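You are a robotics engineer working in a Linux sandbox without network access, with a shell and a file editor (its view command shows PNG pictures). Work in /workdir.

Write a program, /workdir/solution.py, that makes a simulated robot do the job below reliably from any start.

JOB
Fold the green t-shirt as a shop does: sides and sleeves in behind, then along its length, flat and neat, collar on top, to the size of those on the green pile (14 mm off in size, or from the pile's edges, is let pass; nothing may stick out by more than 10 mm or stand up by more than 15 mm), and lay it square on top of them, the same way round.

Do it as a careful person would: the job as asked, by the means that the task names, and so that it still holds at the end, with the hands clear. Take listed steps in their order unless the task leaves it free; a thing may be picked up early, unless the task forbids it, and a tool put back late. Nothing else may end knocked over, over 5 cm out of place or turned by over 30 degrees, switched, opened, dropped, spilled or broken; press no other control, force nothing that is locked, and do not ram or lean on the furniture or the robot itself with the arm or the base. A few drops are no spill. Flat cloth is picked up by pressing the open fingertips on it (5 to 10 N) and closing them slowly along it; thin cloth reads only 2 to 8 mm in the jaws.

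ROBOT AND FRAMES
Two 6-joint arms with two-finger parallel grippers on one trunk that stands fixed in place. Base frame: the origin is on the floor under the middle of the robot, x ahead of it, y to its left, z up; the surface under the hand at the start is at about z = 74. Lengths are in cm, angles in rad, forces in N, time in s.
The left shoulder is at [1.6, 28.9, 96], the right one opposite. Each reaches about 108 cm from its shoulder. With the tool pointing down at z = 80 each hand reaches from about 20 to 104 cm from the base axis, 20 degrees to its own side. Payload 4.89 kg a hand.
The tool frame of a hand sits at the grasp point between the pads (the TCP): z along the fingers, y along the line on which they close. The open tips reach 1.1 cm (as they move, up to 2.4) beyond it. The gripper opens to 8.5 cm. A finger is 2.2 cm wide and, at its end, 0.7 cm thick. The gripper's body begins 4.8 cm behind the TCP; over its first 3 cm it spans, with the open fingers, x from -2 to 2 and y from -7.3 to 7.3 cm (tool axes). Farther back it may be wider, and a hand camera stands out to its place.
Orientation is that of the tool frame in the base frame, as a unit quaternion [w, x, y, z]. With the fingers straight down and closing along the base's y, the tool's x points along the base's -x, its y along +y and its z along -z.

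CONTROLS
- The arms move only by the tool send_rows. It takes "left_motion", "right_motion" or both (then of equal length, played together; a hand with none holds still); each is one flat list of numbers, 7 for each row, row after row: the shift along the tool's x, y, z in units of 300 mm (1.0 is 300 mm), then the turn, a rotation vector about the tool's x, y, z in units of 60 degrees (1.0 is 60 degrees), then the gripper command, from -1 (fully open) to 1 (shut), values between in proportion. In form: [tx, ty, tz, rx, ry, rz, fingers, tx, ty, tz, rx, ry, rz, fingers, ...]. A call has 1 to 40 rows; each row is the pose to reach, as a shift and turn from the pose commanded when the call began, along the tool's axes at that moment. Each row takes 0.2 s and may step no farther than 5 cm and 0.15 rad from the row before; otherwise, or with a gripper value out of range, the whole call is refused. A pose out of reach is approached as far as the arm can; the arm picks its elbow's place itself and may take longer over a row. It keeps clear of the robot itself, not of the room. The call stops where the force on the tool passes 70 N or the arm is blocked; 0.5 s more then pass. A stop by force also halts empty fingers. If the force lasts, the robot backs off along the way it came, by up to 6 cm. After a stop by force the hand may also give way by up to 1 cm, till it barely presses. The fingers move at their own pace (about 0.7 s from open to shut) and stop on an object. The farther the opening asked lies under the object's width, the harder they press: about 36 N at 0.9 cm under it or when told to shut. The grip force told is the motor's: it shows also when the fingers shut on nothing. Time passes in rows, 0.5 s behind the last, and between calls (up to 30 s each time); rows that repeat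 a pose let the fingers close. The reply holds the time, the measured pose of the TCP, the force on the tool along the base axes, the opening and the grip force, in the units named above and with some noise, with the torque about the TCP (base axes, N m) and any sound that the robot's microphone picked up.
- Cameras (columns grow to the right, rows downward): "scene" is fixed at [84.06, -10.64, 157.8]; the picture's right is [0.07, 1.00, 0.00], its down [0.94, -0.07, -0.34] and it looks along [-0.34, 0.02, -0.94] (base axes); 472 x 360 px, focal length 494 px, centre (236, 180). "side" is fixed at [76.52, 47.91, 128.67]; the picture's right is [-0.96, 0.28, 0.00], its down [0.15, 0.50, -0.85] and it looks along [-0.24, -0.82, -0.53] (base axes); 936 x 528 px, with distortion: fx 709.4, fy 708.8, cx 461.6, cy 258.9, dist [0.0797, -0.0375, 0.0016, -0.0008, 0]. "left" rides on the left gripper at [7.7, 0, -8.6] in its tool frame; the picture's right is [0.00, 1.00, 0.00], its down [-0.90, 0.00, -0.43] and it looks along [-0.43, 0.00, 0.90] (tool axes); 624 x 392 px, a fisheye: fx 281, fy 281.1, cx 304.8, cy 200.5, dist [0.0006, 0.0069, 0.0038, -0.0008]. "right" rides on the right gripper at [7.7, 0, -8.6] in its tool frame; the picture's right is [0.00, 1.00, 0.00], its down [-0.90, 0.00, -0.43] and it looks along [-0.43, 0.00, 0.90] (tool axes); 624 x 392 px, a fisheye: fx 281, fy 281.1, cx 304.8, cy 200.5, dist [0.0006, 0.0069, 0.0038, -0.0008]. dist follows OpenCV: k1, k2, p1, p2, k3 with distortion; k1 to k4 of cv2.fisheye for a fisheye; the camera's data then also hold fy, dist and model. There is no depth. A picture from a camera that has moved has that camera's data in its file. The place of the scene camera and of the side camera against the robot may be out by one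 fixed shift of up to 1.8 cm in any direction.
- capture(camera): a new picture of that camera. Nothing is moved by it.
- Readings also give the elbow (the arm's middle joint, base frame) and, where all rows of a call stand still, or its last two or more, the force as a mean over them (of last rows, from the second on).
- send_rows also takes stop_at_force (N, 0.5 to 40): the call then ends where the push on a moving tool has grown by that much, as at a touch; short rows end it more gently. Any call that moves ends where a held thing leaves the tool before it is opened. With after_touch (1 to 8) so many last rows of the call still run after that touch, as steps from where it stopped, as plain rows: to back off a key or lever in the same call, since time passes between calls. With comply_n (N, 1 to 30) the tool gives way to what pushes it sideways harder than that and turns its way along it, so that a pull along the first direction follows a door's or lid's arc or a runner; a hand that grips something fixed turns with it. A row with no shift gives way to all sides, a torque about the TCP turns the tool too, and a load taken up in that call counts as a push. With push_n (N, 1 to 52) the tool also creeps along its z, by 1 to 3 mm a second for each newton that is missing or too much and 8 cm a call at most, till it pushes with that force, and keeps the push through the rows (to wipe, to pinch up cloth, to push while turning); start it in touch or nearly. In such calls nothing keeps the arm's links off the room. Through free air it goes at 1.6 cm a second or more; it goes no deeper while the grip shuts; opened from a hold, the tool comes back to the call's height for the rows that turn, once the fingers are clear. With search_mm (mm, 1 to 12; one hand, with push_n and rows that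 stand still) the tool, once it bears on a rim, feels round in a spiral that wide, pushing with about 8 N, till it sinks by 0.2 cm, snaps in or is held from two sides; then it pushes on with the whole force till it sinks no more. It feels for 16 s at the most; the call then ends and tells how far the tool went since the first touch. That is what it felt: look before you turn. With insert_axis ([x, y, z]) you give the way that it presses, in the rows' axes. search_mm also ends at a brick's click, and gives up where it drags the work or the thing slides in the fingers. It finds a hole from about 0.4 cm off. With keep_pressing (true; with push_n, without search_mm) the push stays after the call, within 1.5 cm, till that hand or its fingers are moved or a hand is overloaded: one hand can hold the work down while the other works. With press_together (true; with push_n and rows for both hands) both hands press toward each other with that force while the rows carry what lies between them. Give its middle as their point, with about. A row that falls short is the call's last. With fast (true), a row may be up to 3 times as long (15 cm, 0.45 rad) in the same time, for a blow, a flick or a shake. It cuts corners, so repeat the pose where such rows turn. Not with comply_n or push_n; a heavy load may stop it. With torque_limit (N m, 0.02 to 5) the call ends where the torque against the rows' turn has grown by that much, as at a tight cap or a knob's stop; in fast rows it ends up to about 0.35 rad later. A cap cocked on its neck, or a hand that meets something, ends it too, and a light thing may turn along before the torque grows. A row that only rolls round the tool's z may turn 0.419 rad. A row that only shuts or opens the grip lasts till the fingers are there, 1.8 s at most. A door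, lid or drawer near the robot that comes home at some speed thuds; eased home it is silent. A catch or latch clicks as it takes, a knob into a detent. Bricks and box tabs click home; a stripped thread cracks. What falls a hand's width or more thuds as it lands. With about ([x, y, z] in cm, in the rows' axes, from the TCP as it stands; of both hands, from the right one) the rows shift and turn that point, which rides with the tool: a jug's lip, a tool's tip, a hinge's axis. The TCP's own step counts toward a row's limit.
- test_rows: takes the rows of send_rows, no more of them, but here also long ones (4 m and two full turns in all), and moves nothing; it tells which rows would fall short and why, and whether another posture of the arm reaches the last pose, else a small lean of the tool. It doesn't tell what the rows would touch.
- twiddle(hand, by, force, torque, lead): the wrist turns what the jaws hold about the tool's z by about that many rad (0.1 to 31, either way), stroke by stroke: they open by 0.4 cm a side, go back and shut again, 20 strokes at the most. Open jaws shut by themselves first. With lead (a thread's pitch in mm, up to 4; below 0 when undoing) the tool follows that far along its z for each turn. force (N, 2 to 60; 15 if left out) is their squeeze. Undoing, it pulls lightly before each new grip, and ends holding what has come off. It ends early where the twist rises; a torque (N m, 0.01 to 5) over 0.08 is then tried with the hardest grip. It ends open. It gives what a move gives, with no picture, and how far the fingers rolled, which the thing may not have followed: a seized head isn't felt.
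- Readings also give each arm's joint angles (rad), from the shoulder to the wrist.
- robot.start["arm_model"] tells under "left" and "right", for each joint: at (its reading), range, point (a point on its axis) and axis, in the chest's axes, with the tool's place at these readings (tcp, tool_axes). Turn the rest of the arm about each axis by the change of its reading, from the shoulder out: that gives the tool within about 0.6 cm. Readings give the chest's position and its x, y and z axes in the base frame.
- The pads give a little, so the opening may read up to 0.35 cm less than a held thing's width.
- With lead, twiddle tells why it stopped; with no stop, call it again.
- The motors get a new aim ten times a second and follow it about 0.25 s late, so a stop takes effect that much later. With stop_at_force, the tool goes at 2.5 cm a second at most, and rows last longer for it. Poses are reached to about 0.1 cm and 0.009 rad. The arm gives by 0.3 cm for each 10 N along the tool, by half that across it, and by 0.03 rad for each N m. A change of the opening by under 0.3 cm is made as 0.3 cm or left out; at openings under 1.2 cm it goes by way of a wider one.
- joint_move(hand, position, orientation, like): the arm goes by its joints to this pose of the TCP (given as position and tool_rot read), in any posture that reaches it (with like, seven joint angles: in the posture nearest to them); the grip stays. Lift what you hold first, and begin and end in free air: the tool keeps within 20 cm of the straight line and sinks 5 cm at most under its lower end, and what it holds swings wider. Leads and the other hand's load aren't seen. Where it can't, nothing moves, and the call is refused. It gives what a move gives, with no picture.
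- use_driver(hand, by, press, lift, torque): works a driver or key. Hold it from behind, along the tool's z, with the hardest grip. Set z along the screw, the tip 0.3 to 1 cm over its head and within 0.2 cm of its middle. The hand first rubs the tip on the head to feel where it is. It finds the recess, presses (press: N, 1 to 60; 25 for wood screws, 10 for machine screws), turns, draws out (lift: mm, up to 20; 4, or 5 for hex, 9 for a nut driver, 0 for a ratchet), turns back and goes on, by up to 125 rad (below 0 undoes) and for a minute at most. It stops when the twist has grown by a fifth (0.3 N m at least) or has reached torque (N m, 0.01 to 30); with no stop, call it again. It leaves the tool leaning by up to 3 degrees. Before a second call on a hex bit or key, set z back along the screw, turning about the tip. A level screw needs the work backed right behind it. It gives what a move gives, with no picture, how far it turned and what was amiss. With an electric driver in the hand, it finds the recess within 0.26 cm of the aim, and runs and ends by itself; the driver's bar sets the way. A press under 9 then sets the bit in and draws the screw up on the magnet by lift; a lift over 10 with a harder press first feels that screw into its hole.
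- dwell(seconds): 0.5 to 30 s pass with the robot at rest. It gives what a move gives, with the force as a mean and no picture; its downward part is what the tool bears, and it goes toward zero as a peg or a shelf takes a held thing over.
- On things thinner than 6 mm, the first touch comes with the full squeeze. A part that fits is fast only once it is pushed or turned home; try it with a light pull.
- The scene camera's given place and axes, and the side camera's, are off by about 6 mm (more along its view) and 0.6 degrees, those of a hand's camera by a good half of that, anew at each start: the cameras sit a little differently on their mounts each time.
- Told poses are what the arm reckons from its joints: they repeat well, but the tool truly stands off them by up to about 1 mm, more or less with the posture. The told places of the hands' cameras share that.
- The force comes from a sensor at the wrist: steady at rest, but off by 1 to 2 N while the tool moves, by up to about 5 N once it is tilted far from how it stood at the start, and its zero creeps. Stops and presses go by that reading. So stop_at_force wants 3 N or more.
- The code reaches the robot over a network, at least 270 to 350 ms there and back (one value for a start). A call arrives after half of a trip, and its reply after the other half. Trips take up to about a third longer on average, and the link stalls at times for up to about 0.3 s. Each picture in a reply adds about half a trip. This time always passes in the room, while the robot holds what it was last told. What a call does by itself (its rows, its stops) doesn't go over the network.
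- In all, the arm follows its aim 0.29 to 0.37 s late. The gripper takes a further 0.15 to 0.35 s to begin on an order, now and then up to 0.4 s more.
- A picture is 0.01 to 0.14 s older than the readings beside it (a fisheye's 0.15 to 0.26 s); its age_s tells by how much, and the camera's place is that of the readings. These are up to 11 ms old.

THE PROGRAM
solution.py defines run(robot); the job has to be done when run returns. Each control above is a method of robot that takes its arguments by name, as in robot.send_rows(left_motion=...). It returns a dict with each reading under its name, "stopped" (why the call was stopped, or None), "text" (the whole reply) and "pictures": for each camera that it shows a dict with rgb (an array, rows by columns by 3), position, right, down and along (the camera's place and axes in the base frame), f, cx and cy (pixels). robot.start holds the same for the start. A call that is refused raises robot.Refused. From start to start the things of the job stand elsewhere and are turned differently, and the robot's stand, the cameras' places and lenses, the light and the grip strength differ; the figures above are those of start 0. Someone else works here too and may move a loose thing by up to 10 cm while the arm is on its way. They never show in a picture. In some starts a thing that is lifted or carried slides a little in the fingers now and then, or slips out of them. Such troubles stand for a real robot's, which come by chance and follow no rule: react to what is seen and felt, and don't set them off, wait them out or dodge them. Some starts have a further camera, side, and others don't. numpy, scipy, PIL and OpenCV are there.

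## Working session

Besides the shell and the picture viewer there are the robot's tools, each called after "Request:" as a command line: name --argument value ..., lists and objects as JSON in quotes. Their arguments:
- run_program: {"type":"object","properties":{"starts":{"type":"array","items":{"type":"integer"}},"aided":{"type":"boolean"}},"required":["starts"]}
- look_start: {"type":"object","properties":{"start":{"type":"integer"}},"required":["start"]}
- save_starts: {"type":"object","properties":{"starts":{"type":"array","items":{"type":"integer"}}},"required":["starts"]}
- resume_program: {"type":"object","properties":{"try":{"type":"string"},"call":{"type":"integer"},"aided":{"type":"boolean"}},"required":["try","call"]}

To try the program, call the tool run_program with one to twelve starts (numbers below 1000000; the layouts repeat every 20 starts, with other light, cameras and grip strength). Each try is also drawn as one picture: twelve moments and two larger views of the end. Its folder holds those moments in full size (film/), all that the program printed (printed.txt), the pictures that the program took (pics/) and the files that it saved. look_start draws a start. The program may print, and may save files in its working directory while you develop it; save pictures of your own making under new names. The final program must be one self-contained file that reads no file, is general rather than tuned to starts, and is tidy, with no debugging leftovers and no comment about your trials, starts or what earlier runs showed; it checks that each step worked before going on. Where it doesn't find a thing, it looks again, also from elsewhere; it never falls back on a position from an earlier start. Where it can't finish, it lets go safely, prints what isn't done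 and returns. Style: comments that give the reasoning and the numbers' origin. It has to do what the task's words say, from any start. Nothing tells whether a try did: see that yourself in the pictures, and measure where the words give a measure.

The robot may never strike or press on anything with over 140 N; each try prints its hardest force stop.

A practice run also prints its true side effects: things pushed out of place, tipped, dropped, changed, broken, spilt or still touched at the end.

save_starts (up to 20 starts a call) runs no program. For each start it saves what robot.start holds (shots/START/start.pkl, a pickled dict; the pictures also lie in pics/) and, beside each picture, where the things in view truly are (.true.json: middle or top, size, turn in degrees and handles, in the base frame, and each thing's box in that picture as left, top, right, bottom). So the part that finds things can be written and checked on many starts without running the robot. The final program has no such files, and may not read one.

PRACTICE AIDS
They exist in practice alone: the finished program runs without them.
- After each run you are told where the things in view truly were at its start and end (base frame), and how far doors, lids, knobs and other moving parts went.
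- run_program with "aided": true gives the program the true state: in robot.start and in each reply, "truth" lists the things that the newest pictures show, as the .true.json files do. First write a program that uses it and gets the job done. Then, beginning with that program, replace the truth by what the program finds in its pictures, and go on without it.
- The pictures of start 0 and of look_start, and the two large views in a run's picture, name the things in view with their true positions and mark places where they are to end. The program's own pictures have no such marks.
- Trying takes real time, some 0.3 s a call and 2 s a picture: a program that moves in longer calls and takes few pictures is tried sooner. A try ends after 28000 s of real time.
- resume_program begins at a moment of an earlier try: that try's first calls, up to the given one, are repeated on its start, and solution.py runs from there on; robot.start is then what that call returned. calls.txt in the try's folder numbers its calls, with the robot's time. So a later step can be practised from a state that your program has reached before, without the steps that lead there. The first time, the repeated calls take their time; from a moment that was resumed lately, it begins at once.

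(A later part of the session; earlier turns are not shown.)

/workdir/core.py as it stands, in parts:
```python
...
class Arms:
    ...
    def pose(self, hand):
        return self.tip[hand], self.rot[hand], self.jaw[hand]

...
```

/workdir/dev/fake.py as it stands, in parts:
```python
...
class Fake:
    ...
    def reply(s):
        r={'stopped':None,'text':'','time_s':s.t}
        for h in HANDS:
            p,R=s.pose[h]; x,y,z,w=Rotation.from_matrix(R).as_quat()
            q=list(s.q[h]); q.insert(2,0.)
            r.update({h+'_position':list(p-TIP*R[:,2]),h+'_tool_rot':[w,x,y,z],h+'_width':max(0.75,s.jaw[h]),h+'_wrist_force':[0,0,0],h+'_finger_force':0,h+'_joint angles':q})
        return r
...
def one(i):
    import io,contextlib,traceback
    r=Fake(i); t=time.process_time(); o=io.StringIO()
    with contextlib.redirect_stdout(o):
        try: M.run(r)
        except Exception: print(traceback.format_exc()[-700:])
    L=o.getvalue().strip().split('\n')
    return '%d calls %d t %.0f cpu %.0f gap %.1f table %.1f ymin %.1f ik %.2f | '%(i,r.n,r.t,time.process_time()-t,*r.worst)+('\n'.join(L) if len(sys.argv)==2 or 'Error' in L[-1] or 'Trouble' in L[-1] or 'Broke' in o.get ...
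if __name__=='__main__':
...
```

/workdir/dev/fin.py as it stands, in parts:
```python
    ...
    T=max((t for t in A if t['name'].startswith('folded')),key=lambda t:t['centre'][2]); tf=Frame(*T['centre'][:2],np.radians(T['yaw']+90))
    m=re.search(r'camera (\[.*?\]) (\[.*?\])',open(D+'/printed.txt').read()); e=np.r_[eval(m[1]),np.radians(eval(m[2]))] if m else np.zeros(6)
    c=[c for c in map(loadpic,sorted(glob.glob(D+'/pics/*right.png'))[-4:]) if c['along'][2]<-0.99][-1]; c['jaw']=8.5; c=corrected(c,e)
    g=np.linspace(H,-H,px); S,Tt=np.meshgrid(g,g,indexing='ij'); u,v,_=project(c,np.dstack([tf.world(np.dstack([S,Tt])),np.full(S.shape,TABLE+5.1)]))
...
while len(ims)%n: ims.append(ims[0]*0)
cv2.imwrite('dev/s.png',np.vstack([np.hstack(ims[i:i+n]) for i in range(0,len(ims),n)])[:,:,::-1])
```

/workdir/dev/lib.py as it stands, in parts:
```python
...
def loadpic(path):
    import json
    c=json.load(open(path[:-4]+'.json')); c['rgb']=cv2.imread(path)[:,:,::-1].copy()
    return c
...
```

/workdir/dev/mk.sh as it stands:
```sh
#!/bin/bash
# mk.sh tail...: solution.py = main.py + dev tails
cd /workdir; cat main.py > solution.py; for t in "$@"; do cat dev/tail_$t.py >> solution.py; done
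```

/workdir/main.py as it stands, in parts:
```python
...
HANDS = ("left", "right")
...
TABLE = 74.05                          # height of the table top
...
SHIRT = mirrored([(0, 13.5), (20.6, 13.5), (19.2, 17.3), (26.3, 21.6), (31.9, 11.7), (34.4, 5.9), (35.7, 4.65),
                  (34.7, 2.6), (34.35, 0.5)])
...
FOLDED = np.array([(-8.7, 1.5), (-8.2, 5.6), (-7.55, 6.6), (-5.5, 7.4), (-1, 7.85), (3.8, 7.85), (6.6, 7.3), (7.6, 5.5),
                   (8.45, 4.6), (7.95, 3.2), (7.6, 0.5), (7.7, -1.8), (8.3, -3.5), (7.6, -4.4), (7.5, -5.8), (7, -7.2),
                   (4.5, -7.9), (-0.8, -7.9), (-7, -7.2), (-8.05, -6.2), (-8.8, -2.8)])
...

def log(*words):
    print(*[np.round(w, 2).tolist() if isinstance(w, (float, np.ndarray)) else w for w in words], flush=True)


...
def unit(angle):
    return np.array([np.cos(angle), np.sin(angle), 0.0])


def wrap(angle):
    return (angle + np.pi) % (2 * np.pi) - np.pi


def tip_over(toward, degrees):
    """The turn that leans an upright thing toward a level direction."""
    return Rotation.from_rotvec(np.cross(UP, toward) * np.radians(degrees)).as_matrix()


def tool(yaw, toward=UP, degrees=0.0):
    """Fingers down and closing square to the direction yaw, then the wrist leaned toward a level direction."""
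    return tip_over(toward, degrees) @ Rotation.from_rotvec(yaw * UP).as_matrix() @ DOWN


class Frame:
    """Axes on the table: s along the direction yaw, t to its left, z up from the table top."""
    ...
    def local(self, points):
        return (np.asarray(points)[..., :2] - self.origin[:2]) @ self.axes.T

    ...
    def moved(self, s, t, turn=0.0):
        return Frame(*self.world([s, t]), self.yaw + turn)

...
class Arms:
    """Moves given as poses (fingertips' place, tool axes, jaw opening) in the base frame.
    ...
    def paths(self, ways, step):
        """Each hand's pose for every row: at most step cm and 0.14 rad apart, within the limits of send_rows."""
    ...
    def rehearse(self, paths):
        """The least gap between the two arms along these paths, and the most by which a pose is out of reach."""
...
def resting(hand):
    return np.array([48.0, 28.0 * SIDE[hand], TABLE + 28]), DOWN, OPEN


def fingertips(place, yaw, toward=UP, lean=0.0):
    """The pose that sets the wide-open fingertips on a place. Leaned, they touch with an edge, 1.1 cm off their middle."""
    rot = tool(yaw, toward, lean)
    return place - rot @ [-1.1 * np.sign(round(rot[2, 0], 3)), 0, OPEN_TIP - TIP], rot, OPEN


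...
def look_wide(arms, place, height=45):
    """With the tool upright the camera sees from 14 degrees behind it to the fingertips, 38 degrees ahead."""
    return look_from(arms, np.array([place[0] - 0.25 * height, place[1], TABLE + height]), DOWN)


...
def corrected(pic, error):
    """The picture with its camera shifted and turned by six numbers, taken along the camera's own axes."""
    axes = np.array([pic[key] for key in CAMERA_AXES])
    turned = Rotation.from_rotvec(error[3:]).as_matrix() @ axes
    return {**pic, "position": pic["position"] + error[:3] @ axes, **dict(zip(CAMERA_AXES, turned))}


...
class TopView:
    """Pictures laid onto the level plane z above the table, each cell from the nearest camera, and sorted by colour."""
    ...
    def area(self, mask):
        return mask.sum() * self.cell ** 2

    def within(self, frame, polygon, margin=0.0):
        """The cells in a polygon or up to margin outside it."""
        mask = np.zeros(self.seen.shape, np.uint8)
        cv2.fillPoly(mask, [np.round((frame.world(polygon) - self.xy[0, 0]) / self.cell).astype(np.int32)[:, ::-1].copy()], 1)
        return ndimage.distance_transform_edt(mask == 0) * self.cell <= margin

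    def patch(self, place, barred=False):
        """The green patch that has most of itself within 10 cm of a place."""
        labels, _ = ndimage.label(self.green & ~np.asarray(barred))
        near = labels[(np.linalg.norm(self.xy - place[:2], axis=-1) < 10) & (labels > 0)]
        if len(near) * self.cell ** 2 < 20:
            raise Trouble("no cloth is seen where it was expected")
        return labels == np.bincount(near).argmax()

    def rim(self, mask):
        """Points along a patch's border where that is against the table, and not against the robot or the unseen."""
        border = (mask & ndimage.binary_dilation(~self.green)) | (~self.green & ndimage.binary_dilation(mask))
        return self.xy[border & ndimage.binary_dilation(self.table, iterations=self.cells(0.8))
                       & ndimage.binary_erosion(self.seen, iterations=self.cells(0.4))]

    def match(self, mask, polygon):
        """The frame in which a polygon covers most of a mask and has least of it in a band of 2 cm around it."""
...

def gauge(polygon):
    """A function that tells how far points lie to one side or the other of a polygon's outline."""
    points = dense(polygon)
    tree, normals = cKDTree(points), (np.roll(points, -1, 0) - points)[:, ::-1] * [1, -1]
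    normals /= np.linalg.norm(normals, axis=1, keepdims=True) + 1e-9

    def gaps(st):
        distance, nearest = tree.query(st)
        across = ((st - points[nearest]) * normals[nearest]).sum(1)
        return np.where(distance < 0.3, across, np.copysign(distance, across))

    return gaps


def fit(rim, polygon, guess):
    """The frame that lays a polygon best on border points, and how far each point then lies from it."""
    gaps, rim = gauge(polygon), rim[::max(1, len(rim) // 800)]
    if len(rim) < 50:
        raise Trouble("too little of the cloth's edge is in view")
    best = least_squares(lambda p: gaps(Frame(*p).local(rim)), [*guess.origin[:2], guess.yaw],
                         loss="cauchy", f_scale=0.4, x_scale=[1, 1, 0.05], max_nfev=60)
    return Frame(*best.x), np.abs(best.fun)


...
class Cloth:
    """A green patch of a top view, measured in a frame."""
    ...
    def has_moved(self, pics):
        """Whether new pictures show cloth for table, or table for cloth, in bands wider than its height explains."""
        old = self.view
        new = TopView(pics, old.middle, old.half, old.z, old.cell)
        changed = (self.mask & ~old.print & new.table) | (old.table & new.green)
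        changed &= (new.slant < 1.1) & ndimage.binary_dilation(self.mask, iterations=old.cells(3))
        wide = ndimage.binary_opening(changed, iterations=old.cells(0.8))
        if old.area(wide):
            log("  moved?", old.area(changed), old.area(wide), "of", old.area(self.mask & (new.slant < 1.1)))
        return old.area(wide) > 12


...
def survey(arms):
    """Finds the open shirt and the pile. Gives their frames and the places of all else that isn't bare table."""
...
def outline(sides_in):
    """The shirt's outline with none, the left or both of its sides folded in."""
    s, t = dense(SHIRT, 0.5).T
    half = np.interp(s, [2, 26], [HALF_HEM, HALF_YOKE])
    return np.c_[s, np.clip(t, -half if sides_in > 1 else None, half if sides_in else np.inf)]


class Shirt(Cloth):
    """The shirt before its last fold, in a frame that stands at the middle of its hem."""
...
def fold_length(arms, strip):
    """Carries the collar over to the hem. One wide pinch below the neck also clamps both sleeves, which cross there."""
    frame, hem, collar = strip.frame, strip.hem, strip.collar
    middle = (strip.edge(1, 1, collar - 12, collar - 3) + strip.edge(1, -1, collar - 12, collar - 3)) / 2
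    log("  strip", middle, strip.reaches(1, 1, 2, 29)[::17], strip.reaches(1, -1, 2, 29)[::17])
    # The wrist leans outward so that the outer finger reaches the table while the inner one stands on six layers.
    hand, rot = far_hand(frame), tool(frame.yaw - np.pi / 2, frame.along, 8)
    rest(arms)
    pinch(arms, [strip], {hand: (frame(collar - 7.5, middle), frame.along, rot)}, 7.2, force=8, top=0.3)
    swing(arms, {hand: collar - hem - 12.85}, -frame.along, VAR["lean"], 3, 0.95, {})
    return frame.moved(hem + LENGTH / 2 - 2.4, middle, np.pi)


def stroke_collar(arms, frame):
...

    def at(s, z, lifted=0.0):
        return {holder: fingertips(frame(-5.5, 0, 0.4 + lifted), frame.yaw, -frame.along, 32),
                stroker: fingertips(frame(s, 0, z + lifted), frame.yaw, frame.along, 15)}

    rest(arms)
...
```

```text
  shirt (72.52, -0.05, 180.0 deg) 1 0.99 35.63
  shirt (72.55, 0.00, -180.0 deg) 2 0.99 35.69
  strip -0.02 [7.61, 7.74, 7.86, 8.11] [7.51, 7.76, 7.89, 8.02]
  packet (65.98, 0.02, 0.1 deg) 15.72 15.7 0.02
Broke off stroke collar: the arms would meet
  packet (65.93, -0.00, 0.1 deg) 15.75 15.8 0.01
Broke off stroke collar: the arms would meet
  packet (65.99, 0.05, 0.1 deg) 15.8 15.79 0.02
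  pile (72.50, -46.49, -24.1 deg) 0.12
  packet (65.96, -0.01, -0.1 deg) 16.2 16.05 -0.11
  pile (72.50, -46.49, -24.1 deg) 0.11
  packet (81.86, -25.48, -24.1 deg) 16.13 16.06 -0.02
  held 0.75
  packet (72.49, -47.24, -21.8 deg) 16.06 17.77 0.04
  laid [-8.74, -8.94] [9.0, 7.43] 2.4
  laid [-8.91, -8.01] [8.65, 7.97] 0.1
1 calls 76 t 183 cpu 6 gap 4.6 table 3.6 ymin -47.5 ik 0.05 | {'lean': 58}
  camera [-0.02, 0.01, 0.01] [-0.01, -0.02, 0.0] 2046 0.11
  shirt (50.38, 2.05, -7.8 deg) 0 0.98 35.58
  shirt (72.47, -0.05, -180.0 deg) 0 0.98 35.38
  shirt (72.52, -0.05, -180.0 deg) 1 0.99 35.63
  shirt (72.55, 0.01, -180.0 deg) 2 0.99 35.69
  strip -0.02 [7.49, 7.74, 7.86, 8.11] [7.51, 7.76, 7.89, 8.02]
Broke off fold length: a pose is out of reach
  shirt (72.52, 0.00, -180.0 deg) 2 0.99 35.75
  strip -0.06 [7.45, 7.69, 7.94, 8.06] [7.56, 7.81, 7.93, 7.94]
Broke off fold length: a pose is out of reach
  shirt (72.56, 0.01, -180.0 deg) 2 0.99 35.75
  strip -0.03 [7.57, 7.69, 7.94, 8.06] [7.56, 7.81, 7.81, 7.94]
Broke off fold length: a pose is out of reach
  shirt (72.50, 0.01, -180.0 deg) 2 0.99 35.63
The shirt is not folded and on the pile: fold length did not work in 3 goes
2 calls 139 t 301 cpu 7 gap 4.6 table 3.6 ymin -51.7 ik 0.05 | {'lean': 45}
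  camera [0.02, 0.01, 0.04] [-0.03, 0.01, 0.0] 2041 0.12
  shirt (49.29, -1.53, 6.0 deg) 0 0.98 35.54
  shirt (72.47, -0.05, -180.0 deg) 0 0.98 35.38
  shirt (72.52, -0.05, -180.0 deg) 1 0.99 35.63
  shirt (72.55, 0.00, -180.0 deg) 2 0.99 35.69
  strip -0.01 [7.49, 7.74, 7.86, 8.11] [7.51, 7.76, 7.89, 8.01]
  packet (65.98, 0.02, 0.1 deg) 15.71 15.7 0.01
Broke off stroke collar: the arms would meet
  packet (65.93, 0.02, 0.1 deg) 15.71 15.8 0.01
Broke off stroke collar: the arms would meet
  packet (65.96, 0.02, 0.1 deg) 15.71 15.75 -0.09
  pile (48.59, -36.21, 29.0 deg) 0.11
  packet (65.96, -0.03, -0.1 deg) 16.2 16.1 -0.01
  pile (48.59, -36.21, 29.1 deg) 0.11
  packet (37.39, -16.12, 29.1 deg) 16.08 16.07 0.0
  held 0.75
  packet (49.17, -36.68, 31.2 deg) 16.03 17.71 -0.01
  laid [-8.73, -8.9] [9.03, 7.4] 2.15
  laid [-8.86, -7.96] [8.67, 7.98] -0.14
3 calls 139 t 303 cpu 7 gap 4.1 table 3.6 ymin -47.0 ik 0.05 | {'lean': 58}
  camera [0.01, 0.01, 0.04] [-0.03, -0.01, 0.03] 2064 0.12
  shirt (49.39, 3.08, 0.8 deg) 0 0.98 35.56
  shirt (72.47, 7.47, -180.0 deg) 0 0.98 35.38
  shirt (72.52, 7.46, -180.0 deg) 1 0.99 35.69
  shirt (72.55, 7.52, -179.9 deg) 2 0.99 35.69
  strip -0.02 [7.5, 7.75, 7.86, 8.11] [7.5, 7.75, 7.89, 8.02]
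  packet (65.98, 7.49, 0.1 deg) 15.8 15.7 0.01
Broke off stroke collar: the arms would meet
  packet (65.93, 7.54, 0.2 deg) 15.8 15.79 0.03
Broke off stroke collar: the arms would meet
  packet (65.93, 7.49, 0.0 deg) 15.8 15.7 0.01
  pile (45.79, -27.32, 17.2 deg) 0.11
  packet (65.93, 7.49, -0.0 deg) 16.1 16.1 -0.0
  pile (45.79, -27.32, 17.2 deg) 0.11
  packet (38.92, -5.37, 17.3 deg) 16.11 16.06 -0.02
  held 0.75
  packet (46.23, -27.88, 19.3 deg) 16.02 17.69 -0.08
  laid [-8.75, -8.85] [9.02, 7.42] 2.2
  laid [-8.89, -7.97] [8.64, 8.02] -0.06
4 calls 139 t 303 cpu 7 gap 4.5 table 3.6 ymin -50.3 ik 0.05 | {'lean': 45}
  camera [-0.01, 0.0, 0.0] [-0.01, -0.01, -0.0] 2071 0.11
  shirt (49.23, 3.88, -11.3 deg) 0 0.98 35.5
  shirt (72.46, 0.95, -180.0 deg) 0 0.98 35.38
  shirt (72.52, 0.94, 180.0 deg) 1 0.99 35.63
  shirt (72.54, 1.00, -180.0 deg) 2 0.99 35.69
  strip -0.02 [7.62, 7.74, 7.86, 7.98] [7.51, 7.64, 7.89, 8.02]
  packet (65.97, 1.04, 0.1 deg) 15.85 15.71 0.02
Broke off stroke collar: the arms would meet
  packet (65.93, 0.99, 0.1 deg) 15.8 15.8 0.01
Broke off stroke collar: the arms would meet
  packet (66.00, 1.04, 0.2 deg) 15.8 15.75 0.03
  pile (57.02, -31.29, -25.1 deg) 0.11
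  packet (66.00, 0.99, 0.1 deg) 16.19 16.1 0.02
  pile (57.01, -31.29, -25.2 deg) 0.11
  packet (66.73, -10.45, -25.2 deg) 16.12 16.07 -0.01
  held 0.75
  packet (56.98, -32.04, -22.7 deg) 16.04 17.75 0.02
  laid [-8.78, -8.92] [9.05, 7.41] 2.39
  laid [-8.9, -8.02] [8.67, 7.96] 0.21
5 calls 76 t 183 cpu 6 gap 4.5 table 3.6 ymin -47.5 ik 0.05 | {'lean': 58}
  camera [-0.0, -0.01, 0.01] [0.01, 0.0, -0.01] 2007 0.11
  shirt (42.20, 3.10, -8.4 deg) 0 0.98 35.57
  shirt (72.48, -0.05, 180.0 deg) 0 0.98 35.38
  shirt (72.53, -0.06, 180.0 deg) 1 0.99 35.63
  shirt (72.56, -0.00, -180.0 deg) 2 0.99 35.69
  strip -0.01 [7.61, 7.74, 7.86, 7.99] [7.51, 7.64, 7.89, 8.01]
Broke off fold length: a pose is out of reach
  shirt (72.51, -0.00, 180.0 deg) 2 0.99 35.63
  strip -0.06 [7.56, 7.69, 7.94, 8.07] [7.56, 7.69, 7.93, 7.93]
Broke off fold length: a pose is out of reach
  shirt (72.59, -0.01, 180.0 deg) 2 0.99 35.81
  strip -0.03 [7.56, 7.68, 7.94, 8.07] [7.57, 7.82, 7.81, 7.93]
Broke off fold length: a pose is out of reach
  shirt (72.52, -0.00, 180.0 deg) 2 0.99 35.63
The shirt is not folded and on the pile: fold length did not work in 3 goes
6 calls 139 t 301 cpu 7 gap 4.5 table 3.6 ymin -50.8 ik 0.05 | {'lean': 45}
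  camera [-0.03, 0.03, 0.05] [-0.06, -0.03, -0.02] 2013 0.12
  shirt (48.52, -1.29, -2.6 deg) 0 0.98 35.44
  shirt (72.46, -0.04, -180.0 deg) 0 0.98 35.38
  shirt (72.51, -0.05, 180.0 deg) 1 0.99 35.63
  shirt (72.54, 0.00, -180.0 deg) 2 0.99 35.69
  strip -0.02 [7.49, 7.74, 7.86, 8.11] [7.51, 7.64, 7.89, 8.02]
  packet (65.97, 0.04, 0.1 deg) 15.76 15.7 0.02
Broke off stroke collar: the arms would meet
  packet (65.97, -0.01, -0.0 deg) 15.8 15.7 -0.01
Broke off stroke collar: the arms would meet
  packet (65.96, 0.04, 0.2 deg) 15.8 15.71 0.02
  pile (50.61, -34.60, 32.0 deg) 0.13
  packet (65.96, -0.01, 0.0 deg) 16.2 16.1 0.0
  pile (50.62, -34.60, 32.0 deg) 0.12
  packet (38.42, -15.12, 32.0 deg) 16.07 16.03 -0.03
  held 0.75
  packet (51.18, -35.06, 34.2 deg) 16.0 17.65 -0.03
  laid [-8.77, -8.89] [9.02, 7.41] 2.28
  laid [-8.89, -7.98] [8.61, 7.96] -0.0
7 calls 76 t 183 cpu 6 gap 4.6 table 3.6 ymin -47.5 ik 0.05 | {'lean': 58}
  camera [-0.03, 0.02, 0.03] [-0.04, -0.04, -0.01] 2043 0.12
  shirt (50.97, 3.82, -7.6 deg) 0 0.98 35.56
  shirt (72.45, -0.04, -180.0 deg) 0 0.98 35.38
  shirt (72.51, -0.05, -180.0 deg) 1 0.99 35.63
  shirt (72.53, 0.00, -180.0 deg) 2 0.99 35.69
  strip -0.02 [7.49, 7.74, 7.86, 8.11] [7.51, 7.76, 7.89, 8.02]
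Broke off fold length: a pose is out of reach
  shirt (72.52, 0.01, -180.0 deg) 2 0.99 35.69
  strip -0.06 [7.44, 7.69, 7.94, 8.07] [7.56, 7.81, 7.93, 7.93]
Broke off fold length: a pose is out of reach
  shirt (72.54, 0.01, -180.0 deg) 2 0.99 35.69
  strip -0.03 [7.56, 7.69, 7.94, 8.06] [7.56, 7.81, 7.81, 7.94]
Broke off fold length: a pose is out of reach
  shirt (72.52, 0.01, -180.0 deg) 2 0.99 35.69
The shirt is not folded and on the pile: fold length did not work in 3 goes
8 calls 139 t 298 cpu 7 gap 4.5 table 3.6 ymin -50.6 ik 0.05 | {'lean': 45}
  camera [-0.02, 0.07, 0.06] [-0.1, -0.02, -0.0] 1992 0.12
  shirt (46.87, 2.60, -2.0 deg) 0 0.98 35.5
  shirt (72.46, -0.05, 180.0 deg) 0 0.98 35.38
  shirt (72.51, -0.05, -180.0 deg) 1 0.99 35.63
  shirt (72.55, 0.01, -180.0 deg) 2 0.99 35.69
  strip -0.01 [7.5, 7.74, 7.87, 7.99] [7.5, 7.63, 7.88, 8.01]
  packet (65.97, 0.04, 0.1 deg) 15.76 15.7 0.02
Broke off stroke collar: the arms would meet
  packet (65.95, -0.01, 0.0 deg) 15.8 15.75 0.0
Broke off stroke collar: the arms would meet
  packet (66.00, 0.04, 0.1 deg) 15.8 15.7 -0.08
  pile (70.00, -33.88, 32.0 deg) 0.13
  packet (65.98, 0.01, -0.1 deg) 16.15 16.05 -0.11
  pile (70.02, -33.88, 32.0 deg) 0.12
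  packet (57.79, -14.40, 32.0 deg) 16.04 16.01 0.01
  held 0.75
  packet (70.58, -34.35, 34.2 deg) 15.98 17.65 -0.03
  laid [-8.77, -8.89] [8.99, 7.4] 2.41
  laid [-8.89, -7.98] [8.61, 7.96] 0.01
9 calls 76 t 183 cpu 6 gap 4.6 table 3.6 ymin -49.9 ik 0.05 | {'lean': 58}
  camera [0.0, 0.01, 0.04] [-0.03, -0.01, -0.02] 2051 0.12
  shirt (50.62, 0.93, 3.2 deg) 0 0.98 35.46
  shirt (72.46, -0.04, 180.0 deg) 0 0.98 35.38
  shirt (72.51, -0.05, 180.0 deg) 1 0.99 35.63
  shirt (72.54, 0.00, 180.0 deg) 2 0.99 35.69
  strip -0.01 [7.49, 7.74, 7.87, 7.99] [7.51, 7.76, 7.88, 8.01]
Broke off fold length: a pose is out of reach
  shirt (72.52, 0.00, 180.0 deg) 2 0.99 35.69
  strip -0.06 [7.44, 7.69, 7.94, 8.07] [7.56, 7.81, 7.93, 7.93]
Broke off fold length: a pose is out of reach
  shirt (72.54, 0.01, 180.0 deg) 2 0.99 35.69
  strip -0.06 [7.56, 7.69, 7.94, 8.07] [7.56, 7.81, 7.81, 7.93]
Broke off fold length: a pose is out of reach
  shirt (72.52, 0.00, 180.0 deg) 2 0.99 35.69
The shirt is not folded and on the pile: fold length did not work in 3 goes
10 calls 139 t 298 cpu 7 gap 4.5 table 3.6 ymin -49.4 ik 0.05 | {'lean': 45}
  camera [0.02, 0.02, 0.04] [-0.04, 0.03, -0.02] 2051 0.12
  shirt (39.99, -2.69, 2.7 deg) 0 0.98 35.49
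  shirt (72.47, -0.06, 180.0 deg) 0 0.98 35.38
  shirt (72.52, -0.06, 180.0 deg) 1 0.99 35.63
  shirt (72.55, -0.01, 180.0 deg) 2 0.99 35.69
  strip -0.01 [7.6, 7.73, 7.86, 8.12] [7.52, 7.64, 7.89, 8.01]
  packet (65.98, 0.05, 0.2 deg) 15.8 15.71 0.03
Broke off stroke collar: the arms would meet
  packet (65.93, -0.00, -0.0 deg) 15.8 15.8 -0.0
Broke off stroke collar: the arms would meet
  packet (65.96, 0.05, 0.2 deg) 15.8 15.74 0.12
  pile (67.89, -34.11, 5.3 deg) 0.11
  packet (65.96, -0.00, -0.0 deg) 16.2 16.1 -0.0
  pile (67.89, -34.11, 5.2 deg) 0.1
  packet (65.71, -11.22, 5.3 deg) 16.1 16.02 -0.06
  held 0.75
  packet (68.22, -34.74, 7.2 deg) 16.08 17.77 -0.04
  laid [-8.76, -8.9] [9.03, 7.44] 2.0
  laid [-8.89, -8.03] [8.66, 8.06] -0.39
11 calls 76 t 184 cpu 6 gap 4.6 table 3.6 ymin -47.5 ik 0.05 | {'lean': 58}
  camera [0.0, 0.0, 0.01] [-0.01, 0.01, -0.03] 2046 0.11
  shirt (39.08, -2.44, 8.4 deg) 0 0.98 35.63
  shirt (72.46, -0.06, 180.0 deg) 0 0.98 35.38
  shirt (72.51, -0.06, 180.0 deg) 1 0.99 35.63
  shirt (72.54, -0.01, 180.0 deg) 2 0.99 35.69
  strip -0.01 [7.61, 7.73, 7.86, 8.11] [7.52, 7.64, 7.89, 8.01]
Broke off fold length: a pose is out of reach
  shirt (72.52, -0.01, 180.0 deg) 2 0.99 35.75
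  strip -0.05 [7.56, 7.69, 7.94, 8.07] [7.57, 7.69, 7.93, 7.93]
Broke off fold length: a pose is out of reach
  shirt (72.56, -0.01, 180.0 deg) 2 0.99 35.75
  strip -0.05 [7.56, 7.68, 7.94, 8.07] [7.57, 7.82, 7.81, 7.93]
Broke off fold length: a pose is out of reach
  shirt (72.50, -0.00, 180.0 deg) 2 0.99 35.63
The shirt is not folded and on the pile: fold length did not work in 3 goes
12 calls 139 t 302 cpu 7 gap 4.6 table 3.6 ymin -53.9 ik 0.05 | {'lean': 45}
  camera [-0.01, 0.03, 0.04] [-0.05, -0.01, -0.0] 1961 0.12
  shirt (45.03, -2.16, -1.3 deg) 0 0.98 35.47
  shirt (72.46, -0.05, -180.0 deg) 0 0.98 35.38
  shirt (72.52, -0.06, 180.0 deg) 1 0.99 35.63
  shirt (72.55, 0.00, -180.0 deg) 2 0.99 35.69
  strip -0.01 [7.49, 7.74, 7.86, 7.99] [7.51, 7.63, 7.89, 8.01]
  packet (65.98, 0.06, 0.1 deg) 15.8 15.7 0.02
Broke off stroke collar: the arms would meet
  packet (65.93, 0.01, -0.0 deg) 15.8 15.8 -0.01
Broke off stroke collar: the arms would meet
  packet (66.01, 0.06, 0.1 deg) 15.8 15.75 0.02
  pile (55.41, -39.11, -22.0 deg) 0.12
  packet (65.98, -0.02, -0.0 deg) 16.15 16.05 -0.1
  pile (55.40, -39.11, -22.0 deg) 0.12
  packet (64.00, -17.77, -22.0 deg) 16.13 16.09 0.06
  held 0.75
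  packet (55.40, -39.83, -19.7 deg) 16.01 17.7 -0.04
  laid [-8.74, -8.88] [9.04, 7.43] 2.36
  laid [-8.88, -7.99] [8.62, 7.99] -0.03
13 calls 76 t 183 cpu 6 gap 4.6 table 3.6 ymin -50.6 ik 0.05 | {'lean': 58}
  camera [-0.01, -0.0, 0.03] [-0.01, -0.01, -0.02] 1940 0.12
  shirt (54.68, -5.73, 6.0 deg) 0 0.98 35.48
  shirt (72.46, -0.05, -180.0 deg) 0 0.98 35.38
  shirt (72.52, -0.05, 180.0 deg) 1 0.99 35.63
  shirt (72.55, 0.00, -180.0 deg) 2 0.99 35.69
  strip -0.02 [7.61, 7.74, 7.86, 8.11] [7.51, 7.64, 7.89, 8.02]
Broke off fold length: a pose is out of reach
  shirt (72.52, -0.00, 180.0 deg) 2 0.99 35.75
  strip -0.06 [7.44, 7.69, 7.94, 8.07] [7.56, 7.68, 7.93, 7.93]
Broke off fold length: a pose is out of reach
  shirt (72.55, 0.00, 180.0 deg) 2 0.99 35.69
  strip -0.03 [7.56, 7.69, 7.94, 8.06] [7.56, 7.81, 7.81, 7.94]
Broke off fold length: a pose is out of reach
  shirt (72.52, 0.00, 180.0 deg) 2 0.99 35.75
The shirt is not folded and on the pile: fold length did not work in 3 goes
14 calls 139 t 302 cpu 7 gap 4.6 table 3.6 ymin -49.4 ik 0.05 | {'lean': 45}
  camera [-0.01, 0.01, 0.03] [-0.03, -0.02, -0.01] 2068 0.12
  shirt (49.68, 2.70, 1.7 deg) 0 0.98 35.5
  shirt (72.46, -0.05, 180.0 deg) 0 0.98 35.38
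  shirt (72.51, -0.05, 180.0 deg) 1 0.99 35.63
  shirt (72.54, 0.00, -180.0 deg) 2 0.99 35.69
  strip -0.01 [7.49, 7.74, 7.86, 8.11] [7.51, 7.76, 7.89, 8.01]
  packet (65.97, 0.02, 0.1 deg) 15.72 15.7 0.02
Broke off stroke collar: the arms would meet
  packet (65.97, 0.02, 0.1 deg) 15.72 15.71 0.02
Broke off stroke collar: the arms would meet
  packet (65.96, 0.02, 0.1 deg) 15.72 15.71 0.02
  pile (71.20, -33.31, -21.2 deg) 0.11
  packet (65.96, -0.03, -0.0 deg) 16.2 16.1 -0.01
  pile (71.20, -33.31, -21.2 deg) 0.11
  packet (79.49, -11.84, -21.2 deg) 16.11 16.08 -0.02
  held 0.75
  packet (71.19, -34.04, -18.8 deg) 16.04 17.71 -0.02
  laid [-8.77, -8.93] [9.02, 7.43] 2.48
  laid [-8.9, -8.01] [8.65, 7.98] 0.11
15 calls 76 t 183 cpu 6 gap 4.6 table 3.6 ymin -47.5 ik 0.05 | {'lean': 58}
  camera [-0.0, 0.03, 0.03] [-0.04, -0.0, -0.02] 2003 0.12
  shirt (47.29, -1.89, 7.5 deg) 0 0.98 35.54
  shirt (72.46, -0.05, 180.0 deg) 0 0.98 35.38
  shirt (72.52, -0.05, 180.0 deg) 1 0.99 35.63
  shirt (72.55, 0.00, 180.0 deg) 2 0.99 35.69
  strip -0.01 [7.49, 7.74, 7.86, 8.11] [7.51, 7.76, 7.89, 8.01]
Broke off fold length: a pose is out of reach
  shirt (72.52, 0.01, 180.0 deg) 2 0.99 35.75
  strip -0.06 [7.44, 7.69, 7.94, 8.07] [7.56, 7.81, 7.93, 7.93]
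Broke off fold length: a pose is out of reach
  shirt (72.55, 0.01, 180.0 deg) 2 0.99 35.69
  strip -0.06 [7.56, 7.69, 7.94, 8.06] [7.56, 7.81, 7.81, 7.94]
Broke off fold length: a pose is out of reach
  shirt (72.52, 0.01, 180.0 deg) 2 0.99 35.69
The shirt is not folded and on the pile: fold length did not work in 3 goes
16 calls 139 t 303 cpu 7 gap 4.6 table 3.6 ymin -56.0 ik 0.05 | {'lean': 45}
  camera [-0.01, 0.03, 0.05] [-0.07, -0.02, 0.0] 2012 0.12
  shirt (47.87, -11.10, -1.1 deg) 0 0.98 35.5
  shirt (72.45, -0.04, -180.0 deg) 0 0.98 35.38
  shirt (72.50, -0.05, 180.0 deg) 1 0.99 35.63
  shirt (72.54, 0.01, -180.0 deg) 2 0.99 35.69
  strip -0.01 [7.49, 7.74, 7.86, 8.11] [7.51, 7.63, 7.89, 8.01]
  packet (65.97, 0.02, 0.1 deg) 15.72 15.7 0.02
Broke off stroke collar: the arms would meet
  packet (65.96, 0.02, 0.1 deg) 15.72 15.71 0.02
Broke off stroke collar: the arms would meet
  packet (65.96, 0.00, 0.1 deg) 15.76 15.71 0.02
  pile (46.89, -41.60, 18.2 deg) 0.12
  packet (65.96, -0.00, -0.1 deg) 16.11 16.1 -0.01
  pile (46.90, -41.61, 18.2 deg) 0.11
  packet (39.67, -19.77, 18.2 deg) 16.13 16.03 -0.03
  held 0.75
  packet (47.39, -42.17, 20.3 deg) 16.02 17.74 0.1
  laid [-8.71, -8.87] [9.0, 7.4] 2.1
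  laid [-8.9, -7.98] [8.65, 7.99] -0.1
17 calls 83 t 197 cpu 7 gap 4.5 table 3.6 ymin -51.1 ik 0.05 | {'lean': 58}
  camera [-0.02, 0.05, 0.04] [-0.07, -0.03, -0.01] 1951 0.12
  shirt (44.62, -5.34, 0.0 deg) 0 0.94 35.5
  moved? 24.62 13.0 of 490.95
Broke off turn over: something has been moved
  shirt (45.08, -5.60, 2.4 deg) 0 0.98 35.47
  moved? 22.2 11.44 of 485.38
  shirt (72.46, 0.95, -180.0 deg) 0 0.98 35.38
  shirt (72.52, 0.95, -180.0 deg) 1 0.99 35.63
  shirt (72.55, 1.00, -180.0 deg) 2 0.99 35.69
  strip -0.01 [7.49, 7.74, 7.86, 7.99] [7.51, 7.63, 7.89, 8.01]
Broke off fold length: a pose is out of reach
  shirt (72.55, 1.00, -180.0 deg) 2 0.99 35.75
  strip -0.0 [7.44, 7.69, 7.94, 8.06] [7.56, 7.68, 7.81, 7.94]
Broke off fold length: a pose is out of reach
  shirt (72.55, 1.00, -180.0 deg) 2 0.99 35.75
  strip -0.0 [7.44, 7.69, 7.94, 8.06] [7.56, 7.69, 7.94, 7.94]
Broke off fold length: a pose is out of reach
  shirt (72.55, 1.01, -180.0 deg) 2 0.99 35.75
The shirt is not folded and on the pile: fold length did not work in 3 goes
18 calls 139 t 299 cpu 7 gap 4.6 table 3.6 ymin -48.2 ik 0.05 | {'lean': 45}
  camera [-0.02, 0.01, 0.02] [-0.01, -0.02, -0.01] 2017 0.12
  shirt (42.00, 2.56, -5.5 deg) 0 0.99 35.47
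  shirt (72.48, -0.05, -180.0 deg) 0 0.98 35.38
  shirt (72.53, -0.05, -180.0 deg) 1 0.99 35.63
  shirt (72.55, -0.00, -180.0 deg) 2 0.99 35.69
  strip -0.02 [7.62, 7.74, 7.86, 7.98] [7.51, 7.64, 7.89, 8.02]
  packet (65.98, 0.04, 0.1 deg) 15.76 15.71 0.02
Broke off stroke collar: the arms would meet
  packet (65.93, -0.01, 0.0 deg) 15.8 15.8 0.0
Broke off stroke collar: the arms would meet
  packet (65.99, 0.04, 0.1 deg) 15.8 15.79 0.02
  pile (59.40, -32.70, -3.9 deg) 0.11
  packet (65.96, -0.01, -0.0 deg) 16.2 16.05 -0.11
  pile (59.40, -32.70, -3.9 deg) 0.11
  packet (60.96, -9.78, -4.0 deg) 16.15 16.1 0.06
  held 0.75
  packet (59.62, -33.38, -1.8 deg) 16.1 17.78 0.02
  laid [-8.76, -8.93] [9.03, 7.49] 2.44
  laid [-8.92, -8.02] [8.69, 8.03] -0.3
19 calls 76 t 184 cpu 6 gap 4.5 table 3.6 ymin -51.7 ik 0.05 | {'lean': 58}
  camera [0.01, 0.02, 0.02] [-0.03, 0.01, -0.0] 1994 0.12
  shirt (42.09, -6.31, 1.8 deg) 0 0.99 35.55
  shirt (72.47, 1.45, -180.0 deg) 0 0.98 35.38
  shirt (72.52, 1.45, 180.0 deg) 1 0.99 35.63
  shirt (72.55, 1.50, -180.0 deg) 2 0.99 35.69
  strip -0.01 [7.61, 7.74, 7.86, 7.99] [7.51, 7.64, 7.89, 8.01]
Broke off fold length: a pose is out of reach
  shirt (72.56, 1.50, -180.0 deg) 2 0.99 35.75
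  strip -0.03 [7.56, 7.69, 7.94, 8.06] [7.56, 7.69, 7.81, 7.94]
Broke off fold length: a pose is out of reach
  shirt (72.55, 1.50, -180.0 deg) 2 0.99 35.75
  strip -0.03 [7.57, 7.69, 7.94, 8.06] [7.56, 7.69, 7.94, 8.06]
Broke off fold length: a pose is out of reach
  shirt (72.55, 1.50, -180.0 deg) 2 0.99 35.75
The shirt is not folded and on the pile: fold length did not work in 3 goes
```

```bash
cd /workdir; sed -i "s/or 'Trouble' in L\[-1\] or 'Broke' in o.getvalue() else L\[-1\])/or 'Trouble' in L[-1] else str({x for x in L if 'Broke' in x or 'moved' in x} or '')+L[-1])/" dev/fake.py
cat > dev/t10.py <<'E'
import sys,glob; sys.path.insert(0,'.'); sys.path.insert(0,'dev')
from main import *
from lib import loadpic
rng=np.random.default_rng(0)
for f,k in (('runs/048_start48/pics/'+x,k) for x,k in (('037_right.png',0),('072_right.png',2))):
    c={**loadpic(f),'jaw':8.5}; c['position']=np.array(c['position']); m=c['position']+[11.25,0,0]
    v=TopView([c],m,(32,34),0.35,0.125); mask=v.patch(m); rim=v.rim(mask); P=outline(k); f0=fit(rim,P,Frame(72.3,0,np.pi))[0]; print(f0)
    for i in range(8):
        g=f0.moved(18,0).moved(*rng.normal(0,0.6,2),rng.normal(0,0.06)).moved(-18,0); f1=fit(rim,P,g)[0]; print('  ',np.round([*f0.local(f1.origin),np.degrees(wrap(f1.yaw-f0.yaw))],2),end='')
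    print()
E
python3 dev/t10.py
cat > dev/t11.py <<'E'
import sys,pickle,itertools; sys.path.insert(0,'.')
from main import *
class R: start=pickle.load(open('shots/10/start.pkl','rb'))
a=Arms(R)
for hand,ys in (('right',(-6,-1,0,1)),('left',(-1,0,1,4,8))):
  for y in ys:
    o=[]
    for lean in (35,40,45):
      for x in np.arange(60,85,0.5):
        rot=tip_over(unit(0),lean)@tool(np.pi/2,unit(np.pi),8)
        if a.rehearse(a.paths([{hand:(np.array([x,y,TABLE+3]),rot,0)}],4.5))[1]>0.3: break
      o.append(x)
    print(hand,y,o)
for y in (0,8):
  fr=Frame(64.5,y,0); st=('right','left')[y>1]; ho=HANDS[st=='left']; res=[]
  for l1,l2,ya,yb in itertools.product((30,40),(10,20,30),(0,),(0,3.1,-3.1)):
    at=lambda s,z,u=0:{ho:fingertips(fr(-5.5,0,0.4+u),ya,-fr.along,l1),st:fingertips(fr(s,0,z+u),yb,fr.along,l2)}
    for h in HANDS: a.pose[h]=resting(h)
    g,m=a.rehearse(a.paths([{h:resting(h) for h in HANDS},at(0.5,2.6,8),at(0.5,2.6),at(11,1.4),at(11,1.4,8)],4.5)); res.append('%d/%d/%.0f: %.1f %.1f'%(l1,l2,yb,g,m))
  print(y,res)
E
python3 dev/t11.py
```

```text
(71.78, 0.12, -179.8 deg)
   [ 0. -0.  0.]   [ 0. -0. -0.]   [-0.    0.   -0.01]   [-0.  0. -0.]   [-0.    0.   -0.01]   [ 0. -0.  0.]   [ 0. -0. -0.]   [-0. -0.  0.]
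(72.12, 0.27, 179.8 deg)
   [-0.    0.01 -0.01]   [ 0.  0. -0.]   [-0.  0. -0.]   [-0.  0. -0.]   [-0.  0. -0.]   [ 0.    0.01 -0.01]   [ 0. -0.  0.]   [-0. -0.  0.]
right -6 [np.float64(78.0), np.float64(75.5), np.float64(73.0)]
right -1 [np.float64(75.5), np.float64(73.5), np.float64(71.0)]
right 0 [np.float64(75.0), np.float64(73.0), np.float64(70.5)]
right 1 [np.float64(74.5), np.float64(72.5), np.float64(70.0)]
left -1 [np.float64(74.5), np.float64(72.0), np.float64(70.0)]
left 0 [np.float64(75.0), np.float64(73.0), np.float64(70.5)]
left 1 [np.float64(75.5), np.float64(73.5), np.float64(71.0)]
left 4 [np.float64(77.0), np.float64(74.5), np.float64(72.5)]
left 8 [np.float64(79.0), np.float64(76.5), np.float64(74.0)]
0 ['30/10/0: -2.4 0.0', '30/10/3: 1.7 0.0', '30/10/-3: -0.8 9.1', '30/20/0: 0.1 0.0', '30/20/3: 1.9 0.0', '30/20/-3: -0.6 8.3', '30/30/0: 2.2 15.4', '30/30/3: 2.0 15.6', '30/30/-3: -0.4 11.9', '40/10/0: 0.1 0.0', '40/10/3: 1.7 0.0', '40/10/-3: -0.6 9.1', '40/20/0: 2.0 0.0', '40/20/3: 1.9 0.0', '40/20/-3: -0.4 8.3', '40/30/0: 2.2 15.4', '40/30/3: 2.1 15.6', '40/30/-3: -0.2 11.9']
8 ['30/10/0: -2.4 0.0', '30/10/3: -0.8 7.0', '30/10/-3: 1.7 0.0', '30/20/0: 0.1 0.0', '30/20/3: -0.7 6.4', '30/20/-3: 1.8 0.0', '30/30/0: 1.7 0.0', '30/30/3: -0.4 5.7', '30/30/-3: 2.0 0.0', '40/10/0: 0.1 0.0', '40/10/3: -0.6 7.0', '40/10/-3: 1.8 0.0', '40/20/0: 1.6 0.0', '40/20/3: -0.4 6.4', '40/20/-3: 1.9 0.0', '40/30/0: 1.7 0.0', '40/30/3: -0.2 5.7', '40/30/-3: 2.1 0.0']
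```

```bash
cd /workdir; python3 - <<'E'
s=open('main.py').read()
s=s.replace("""    def at(s, z, lifted=0.0):
        return {holder: fingertips(frame(-5.5, 0, 0.4 + lifted), frame.yaw, -frame.along, 32),
                stroker: fingertips(frame(s, 0, z + lifted), frame.yaw, frame.along, 15)}
""","""    def at(s, z, lifted=0.0):
        return {holder: fingertips(frame(-5.5, 0, 0.4 + lifted), frame.yaw, -frame.along, 40),
                stroker: fingertips(frame(s, 0, z + lifted), frame.yaw, frame.along, 20 - s)}
""").replace('VAR["lean"]','45')
open('main.py','w').write(s)
E
cat > dev/tail_e.py <<'E'
E
dev/mk.sh truth v; cat > dev/t12.py <<'E'
from fake import *
r=Fake(17); a=Arms(r); sh,pile,_=survey(a); print(sh,pile,r.pile); m=sh(18,0)
v=TopView([look_wide(a,m)],m,(32,34),0.35,0.125); mask=v.patch(m,barred=v.within(pile,FOLDED,1.0))
im=v.rgb.astype(np.uint8); im[mask]//=2; S=Shirt(v,mask,sh); print(S.frame,v.match(mask,outline(0)),fit(v.rim(mask),outline(0),sh)[0]); im[v.within(S.frame,SHIRT)&~mask]=(255,0,0)
cv2.imwrite('dev/s.png',im[::-1,::-1,::-1])
E
python3 dev/t12.py
```

```text
  camera [-0.02, 0.05, 0.04] [-0.07, -0.03, -0.01] 1951 0.12
(45.09, -5.59, 2.4 deg) (54.38, -30.32, 30.0 deg) (54.50, -29.80, 30.0 deg)
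(44.62, -5.34, 0.0 deg) (44.62, -5.34, 0.0 deg) (45.08, -5.60, 2.4 deg)
```

View /workdir/dev/s.png

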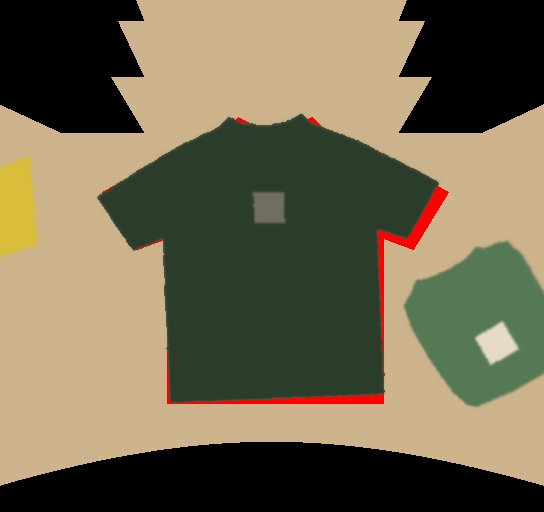

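```bash
cd /workdir; python3 - <<'E'
s=open('main.py').read()
i=s.index('def gauge('); j=s.index('def fit(')
s=s[:i]+'''def gauge(polygon, cell=0.05):
    """A function that tells how far points lie outside a polygon; inside it is below zero."""
    low, high = polygon.min(0) - 6, polygon.max(0) + 6
    inside = np.zeros(((high - low) / cell).astype(int), np.uint8)
    cv2.fillPoly(inside, [np.round((polygon - low) / cell).astype(np.int32)[:, ::-1].copy()], 1)
    outward, inward = (cv2.distanceTransform(side, cv2.DIST_L2, cv2.DIST_MASK_PRECISE) for side in (1 - inside, inside))
    field = cv2.GaussianBlur((outward - inward).astype(float), (0, 0), 1.5) * cell
    return lambda st: ndimage.map_coordinates(field, ((st - low) / cell).T, order=1, mode="nearest")


'''+s[j:]
open('main.py','w').write(s)
E
dev/mk.sh truth; python3 dev/t10.py | cut -c1-150; OMP_NUM_THREADS=1 python3 dev/fake.py | cut -c1-200
```

```text
(71.78, 0.15, -179.8 deg)
   [ 0. -0.  0.]   [ 0. -0.  0.]   [-0.  0. -0.]   [-0. -0.  0.]   [-0.  0. -0.]   [-0. -0.  0.]   [-0.  0. -0.]   [ 0. -0.  0.]
(72.11, 0.31, -180.0 deg)
   [ 0. -0.  0.]   [ 0. -0.  0.]   [ 0.   -0.01  0.03]   [ 0.   -0.01  0.03]   [-0.  0. -0.]   [ 0.   -0.01  0.03]   [ 0.   -0.01  0.03]   [-0. -0.  0
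0 calls 134 t 300 cpu 7 gap 2.1 table 2.7 ymin -60.5 ik 0.05 |   laid [-8.93, -8.02] [8.67, 7.99] 0.15
1 calls 134 t 293 cpu 7 gap 2.1 table 2.7 ymin -50.4 ik 0.05 |   laid [-8.92, -8.0] [8.7, 8.06] -0.13
2 calls 134 t 296 cpu 7 gap 2.1 table 2.7 ymin -51.7 ik 0.05 |   laid [-8.87, -7.97] [8.68, 7.99] 0.05
3 calls 134 t 298 cpu 7 gap 1.7 table 2.7 ymin -47.0 ik 0.05 |   laid [-8.89, -7.98] [8.64, 8.04] -0.04
4 calls 134 t 296 cpu 7 gap 2.0 table 2.8 ymin -50.3 ik 0.05 |   laid [-8.91, -8.03] [8.7, 7.97] 0.21
5 calls 134 t 293 cpu 7 gap 2.1 table 2.7 ymin -50.6 ik 0.05 |   laid [-8.93, -8.0] [8.7, 8.04] -0.19
6 calls 134 t 296 cpu 7 gap 2.1 table 2.7 ymin -50.8 ik 0.05 |   laid [-8.91, -8.0] [8.63, 7.97] -0.03
7 calls 134 t 295 cpu 7 gap 2.1 table 2.7 ymin -55.4 ik 0.05 |   laid [-8.88, -7.99] [8.67, 7.98] -0.14
8 calls 134 t 292 cpu 7 gap 2.1 table 2.7 ymin -50.6 ik 0.05 |   laid [-8.91, -7.99] [8.62, 7.97] 0.11
9 calls 134 t 295 cpu 7 gap 2.1 table 2.7 ymin -53.9 ik 0.05 |   laid [-8.91, -8.0] [8.62, 7.98] 0.01
10 calls 134 t 293 cpu 7 gap 2.1 table 2.7 ymin -49.4 ik 0.05 |   laid [-8.91, -8.03] [8.69, 8.07] -0.25
11 calls 134 t 295 cpu 7 gap 2.1 table 2.7 ymin -51.1 ik 0.05 |   laid [-8.93, -8.04] [8.69, 8.03] -0.33
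12 calls 134 t 296 cpu 7 gap 2.1 table 2.7 ymin -53.8 ik 0.05 |   laid [-8.9, -8.01] [8.65, 8.0] -0.1
13 calls 134 t 295 cpu 7 gap 2.1 table 2.7 ymin -50.6 ik 0.05 |   laid [-8.93, -7.99] [8.7, 8.06] -0.21
14 calls 134 t 296 cpu 7 gap 2.1 table 2.7 ymin -49.4 ik 0.05 |   laid [-8.91, -8.02] [8.7, 8.0] 0.11
15 calls 134 t 296 cpu 7 gap 2.1 table 2.7 ymin -52.1 ik 0.05 |   laid [-8.92, -7.97] [8.67, 8.01] -0.06
16 calls 134 t 298 cpu 7 gap 2.1 table 2.7 ymin -56.0 ik 0.05 |   laid [-8.92, -7.99] [8.65, 8.0] -0.26
17 calls 134 t 295 cpu 7 gap 2.0 table 2.8 ymin -51.1 ik 0.05 | {'  moved? 21.47 11.81 of 486.89'}  laid [-8.9, -7.99] [8.68, 8.01] -0.18
18 calls 134 t 294 cpu 7 gap 2.1 table 2.7 ymin -48.2 ik 0.05 |   laid [-8.94, -8.04] [8.69, 8.03] 0.08
19 calls 134 t 298 cpu 7 gap 2.1 table 2.7 ymin -51.7 ik 0.05 |   laid [-8.96, -8.01] [8.68, 8.07] -0.17
```

```bash
cd /workdir; python3 - <<'E'
s=open('main.py').read()
i=s.index('        changed = (self.mask'); j=s.index('        wide = ndimage.binary_opening(changed')
s=s[:i]+'''        own, other = (ndimage.distance_transform_edt(~mask) * old.cell for mask in (self.mask, old.green & ~self.mask))
        changed = (self.mask & ~old.print & new.table) | (old.table & new.green & (own < 3) & (other > 4))
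        changed &= new.slant < 1.1
'''+s[j:]
s=s.replace('''        if old.area(wide):
            log("  moved?", old.area(changed), old.area(wide), "of", old.area(self.mask & (new.slant < 1.1)))''','''        if old.area(wide) > VERB:
            log("  moved?", old.area(changed), old.area(wide), "of", old.area(self.mask & (new.slant < 1.1)))''').replace('def log(','VERB = 0\n\n\ndef log(')
open('main.py','w').write(s)
E
cat > dev/t13.py <<'E'
import sys,glob,re; sys.path.insert(0,'.'); sys.path.insert(0,'dev')
import main; from main import *
from lib import loadpic
main.VERB=-1
for D in sorted(glob.glob('runs/048*'))[:5]:
    m=re.search(r'camera (\[.*?\]) (\[.*?\])',open(D+'/printed.txt').read()); e=np.r_[eval(m[1]),np.radians(eval(m[2]))]
    P=[corrected({**loadpic(f),'jaw':8.5},e) for f in sorted(glob.glob(D+'/pics/*right.png'))[-4:]]; P[2]['jaw']=4.4
    c=P[0]; v=TopView([c],c['position'],(24,24),3.2); k=Cloth(v,v.patch(c['position']),Frame(0,0,0)); print(D); k.has_moved([P[2]])
    for d in ([2,0,0],[0,2,0],[0,-2,0]): k.has_moved([{**P[2],'position':P[2]['position']+d}])
E
python3 dev/t13.py | tr '\n' ' ' | sed 's/runs/\nruns/g'
```

```text
runs/048_start40   moved? 19.97 0.0 of 141.78   moved? 31.26 21.96 of 145.85   moved? 46.22 41.74 of 112.67   moved? 10.14 0.0 of 171.81 
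runs/048_start41   moved? 16.99 1.45 of 145.58   moved? 19.67 4.48 of 167.85   moved? 37.24 35.09 of 124.54   moved? 13.17 0.0 of 162.96 
runs/048_start42   moved? 17.76 0.0 of 146.8   moved? 14.11 1.45 of 175.75   moved? 35.78 32.2 of 133.64   moved? 17.35 0.0 of 154.07 
runs/048_start44   moved? 18.05 0.0 of 142.52   moved? 31.7 21.64 of 145.56   moved? 45.39 40.29 of 113.13   moved? 12.19 0.0 of 172.82 
runs/048_start46   moved? 17.52 1.79 of 132.05   moved? 11.52 0.0 of 160.17   moved? 33.19 29.84 of 120.18   moved? 17.67 8.0 of 138.03 
```

```bash
cd /workdir; sed -i 's/^VERB = 0/VERB = 4/' main.py; dev/mk.sh truth; OMP_NUM_THREADS=1 python3 dev/fake.py 17 3 | cut -c1-200
```

```text
17 calls 134 t 295 cpu 7 gap 2.0 table 2.8 ymin -51.1 ik 0.05 |   laid [-8.9, -7.99] [8.68, 8.01] -0.18
3 calls 134 t 298 cpu 7 gap 1.7 table 2.7 ymin -47.0 ik 0.05 |   laid [-8.89, -7.98] [8.64, 8.04] -0.04
```

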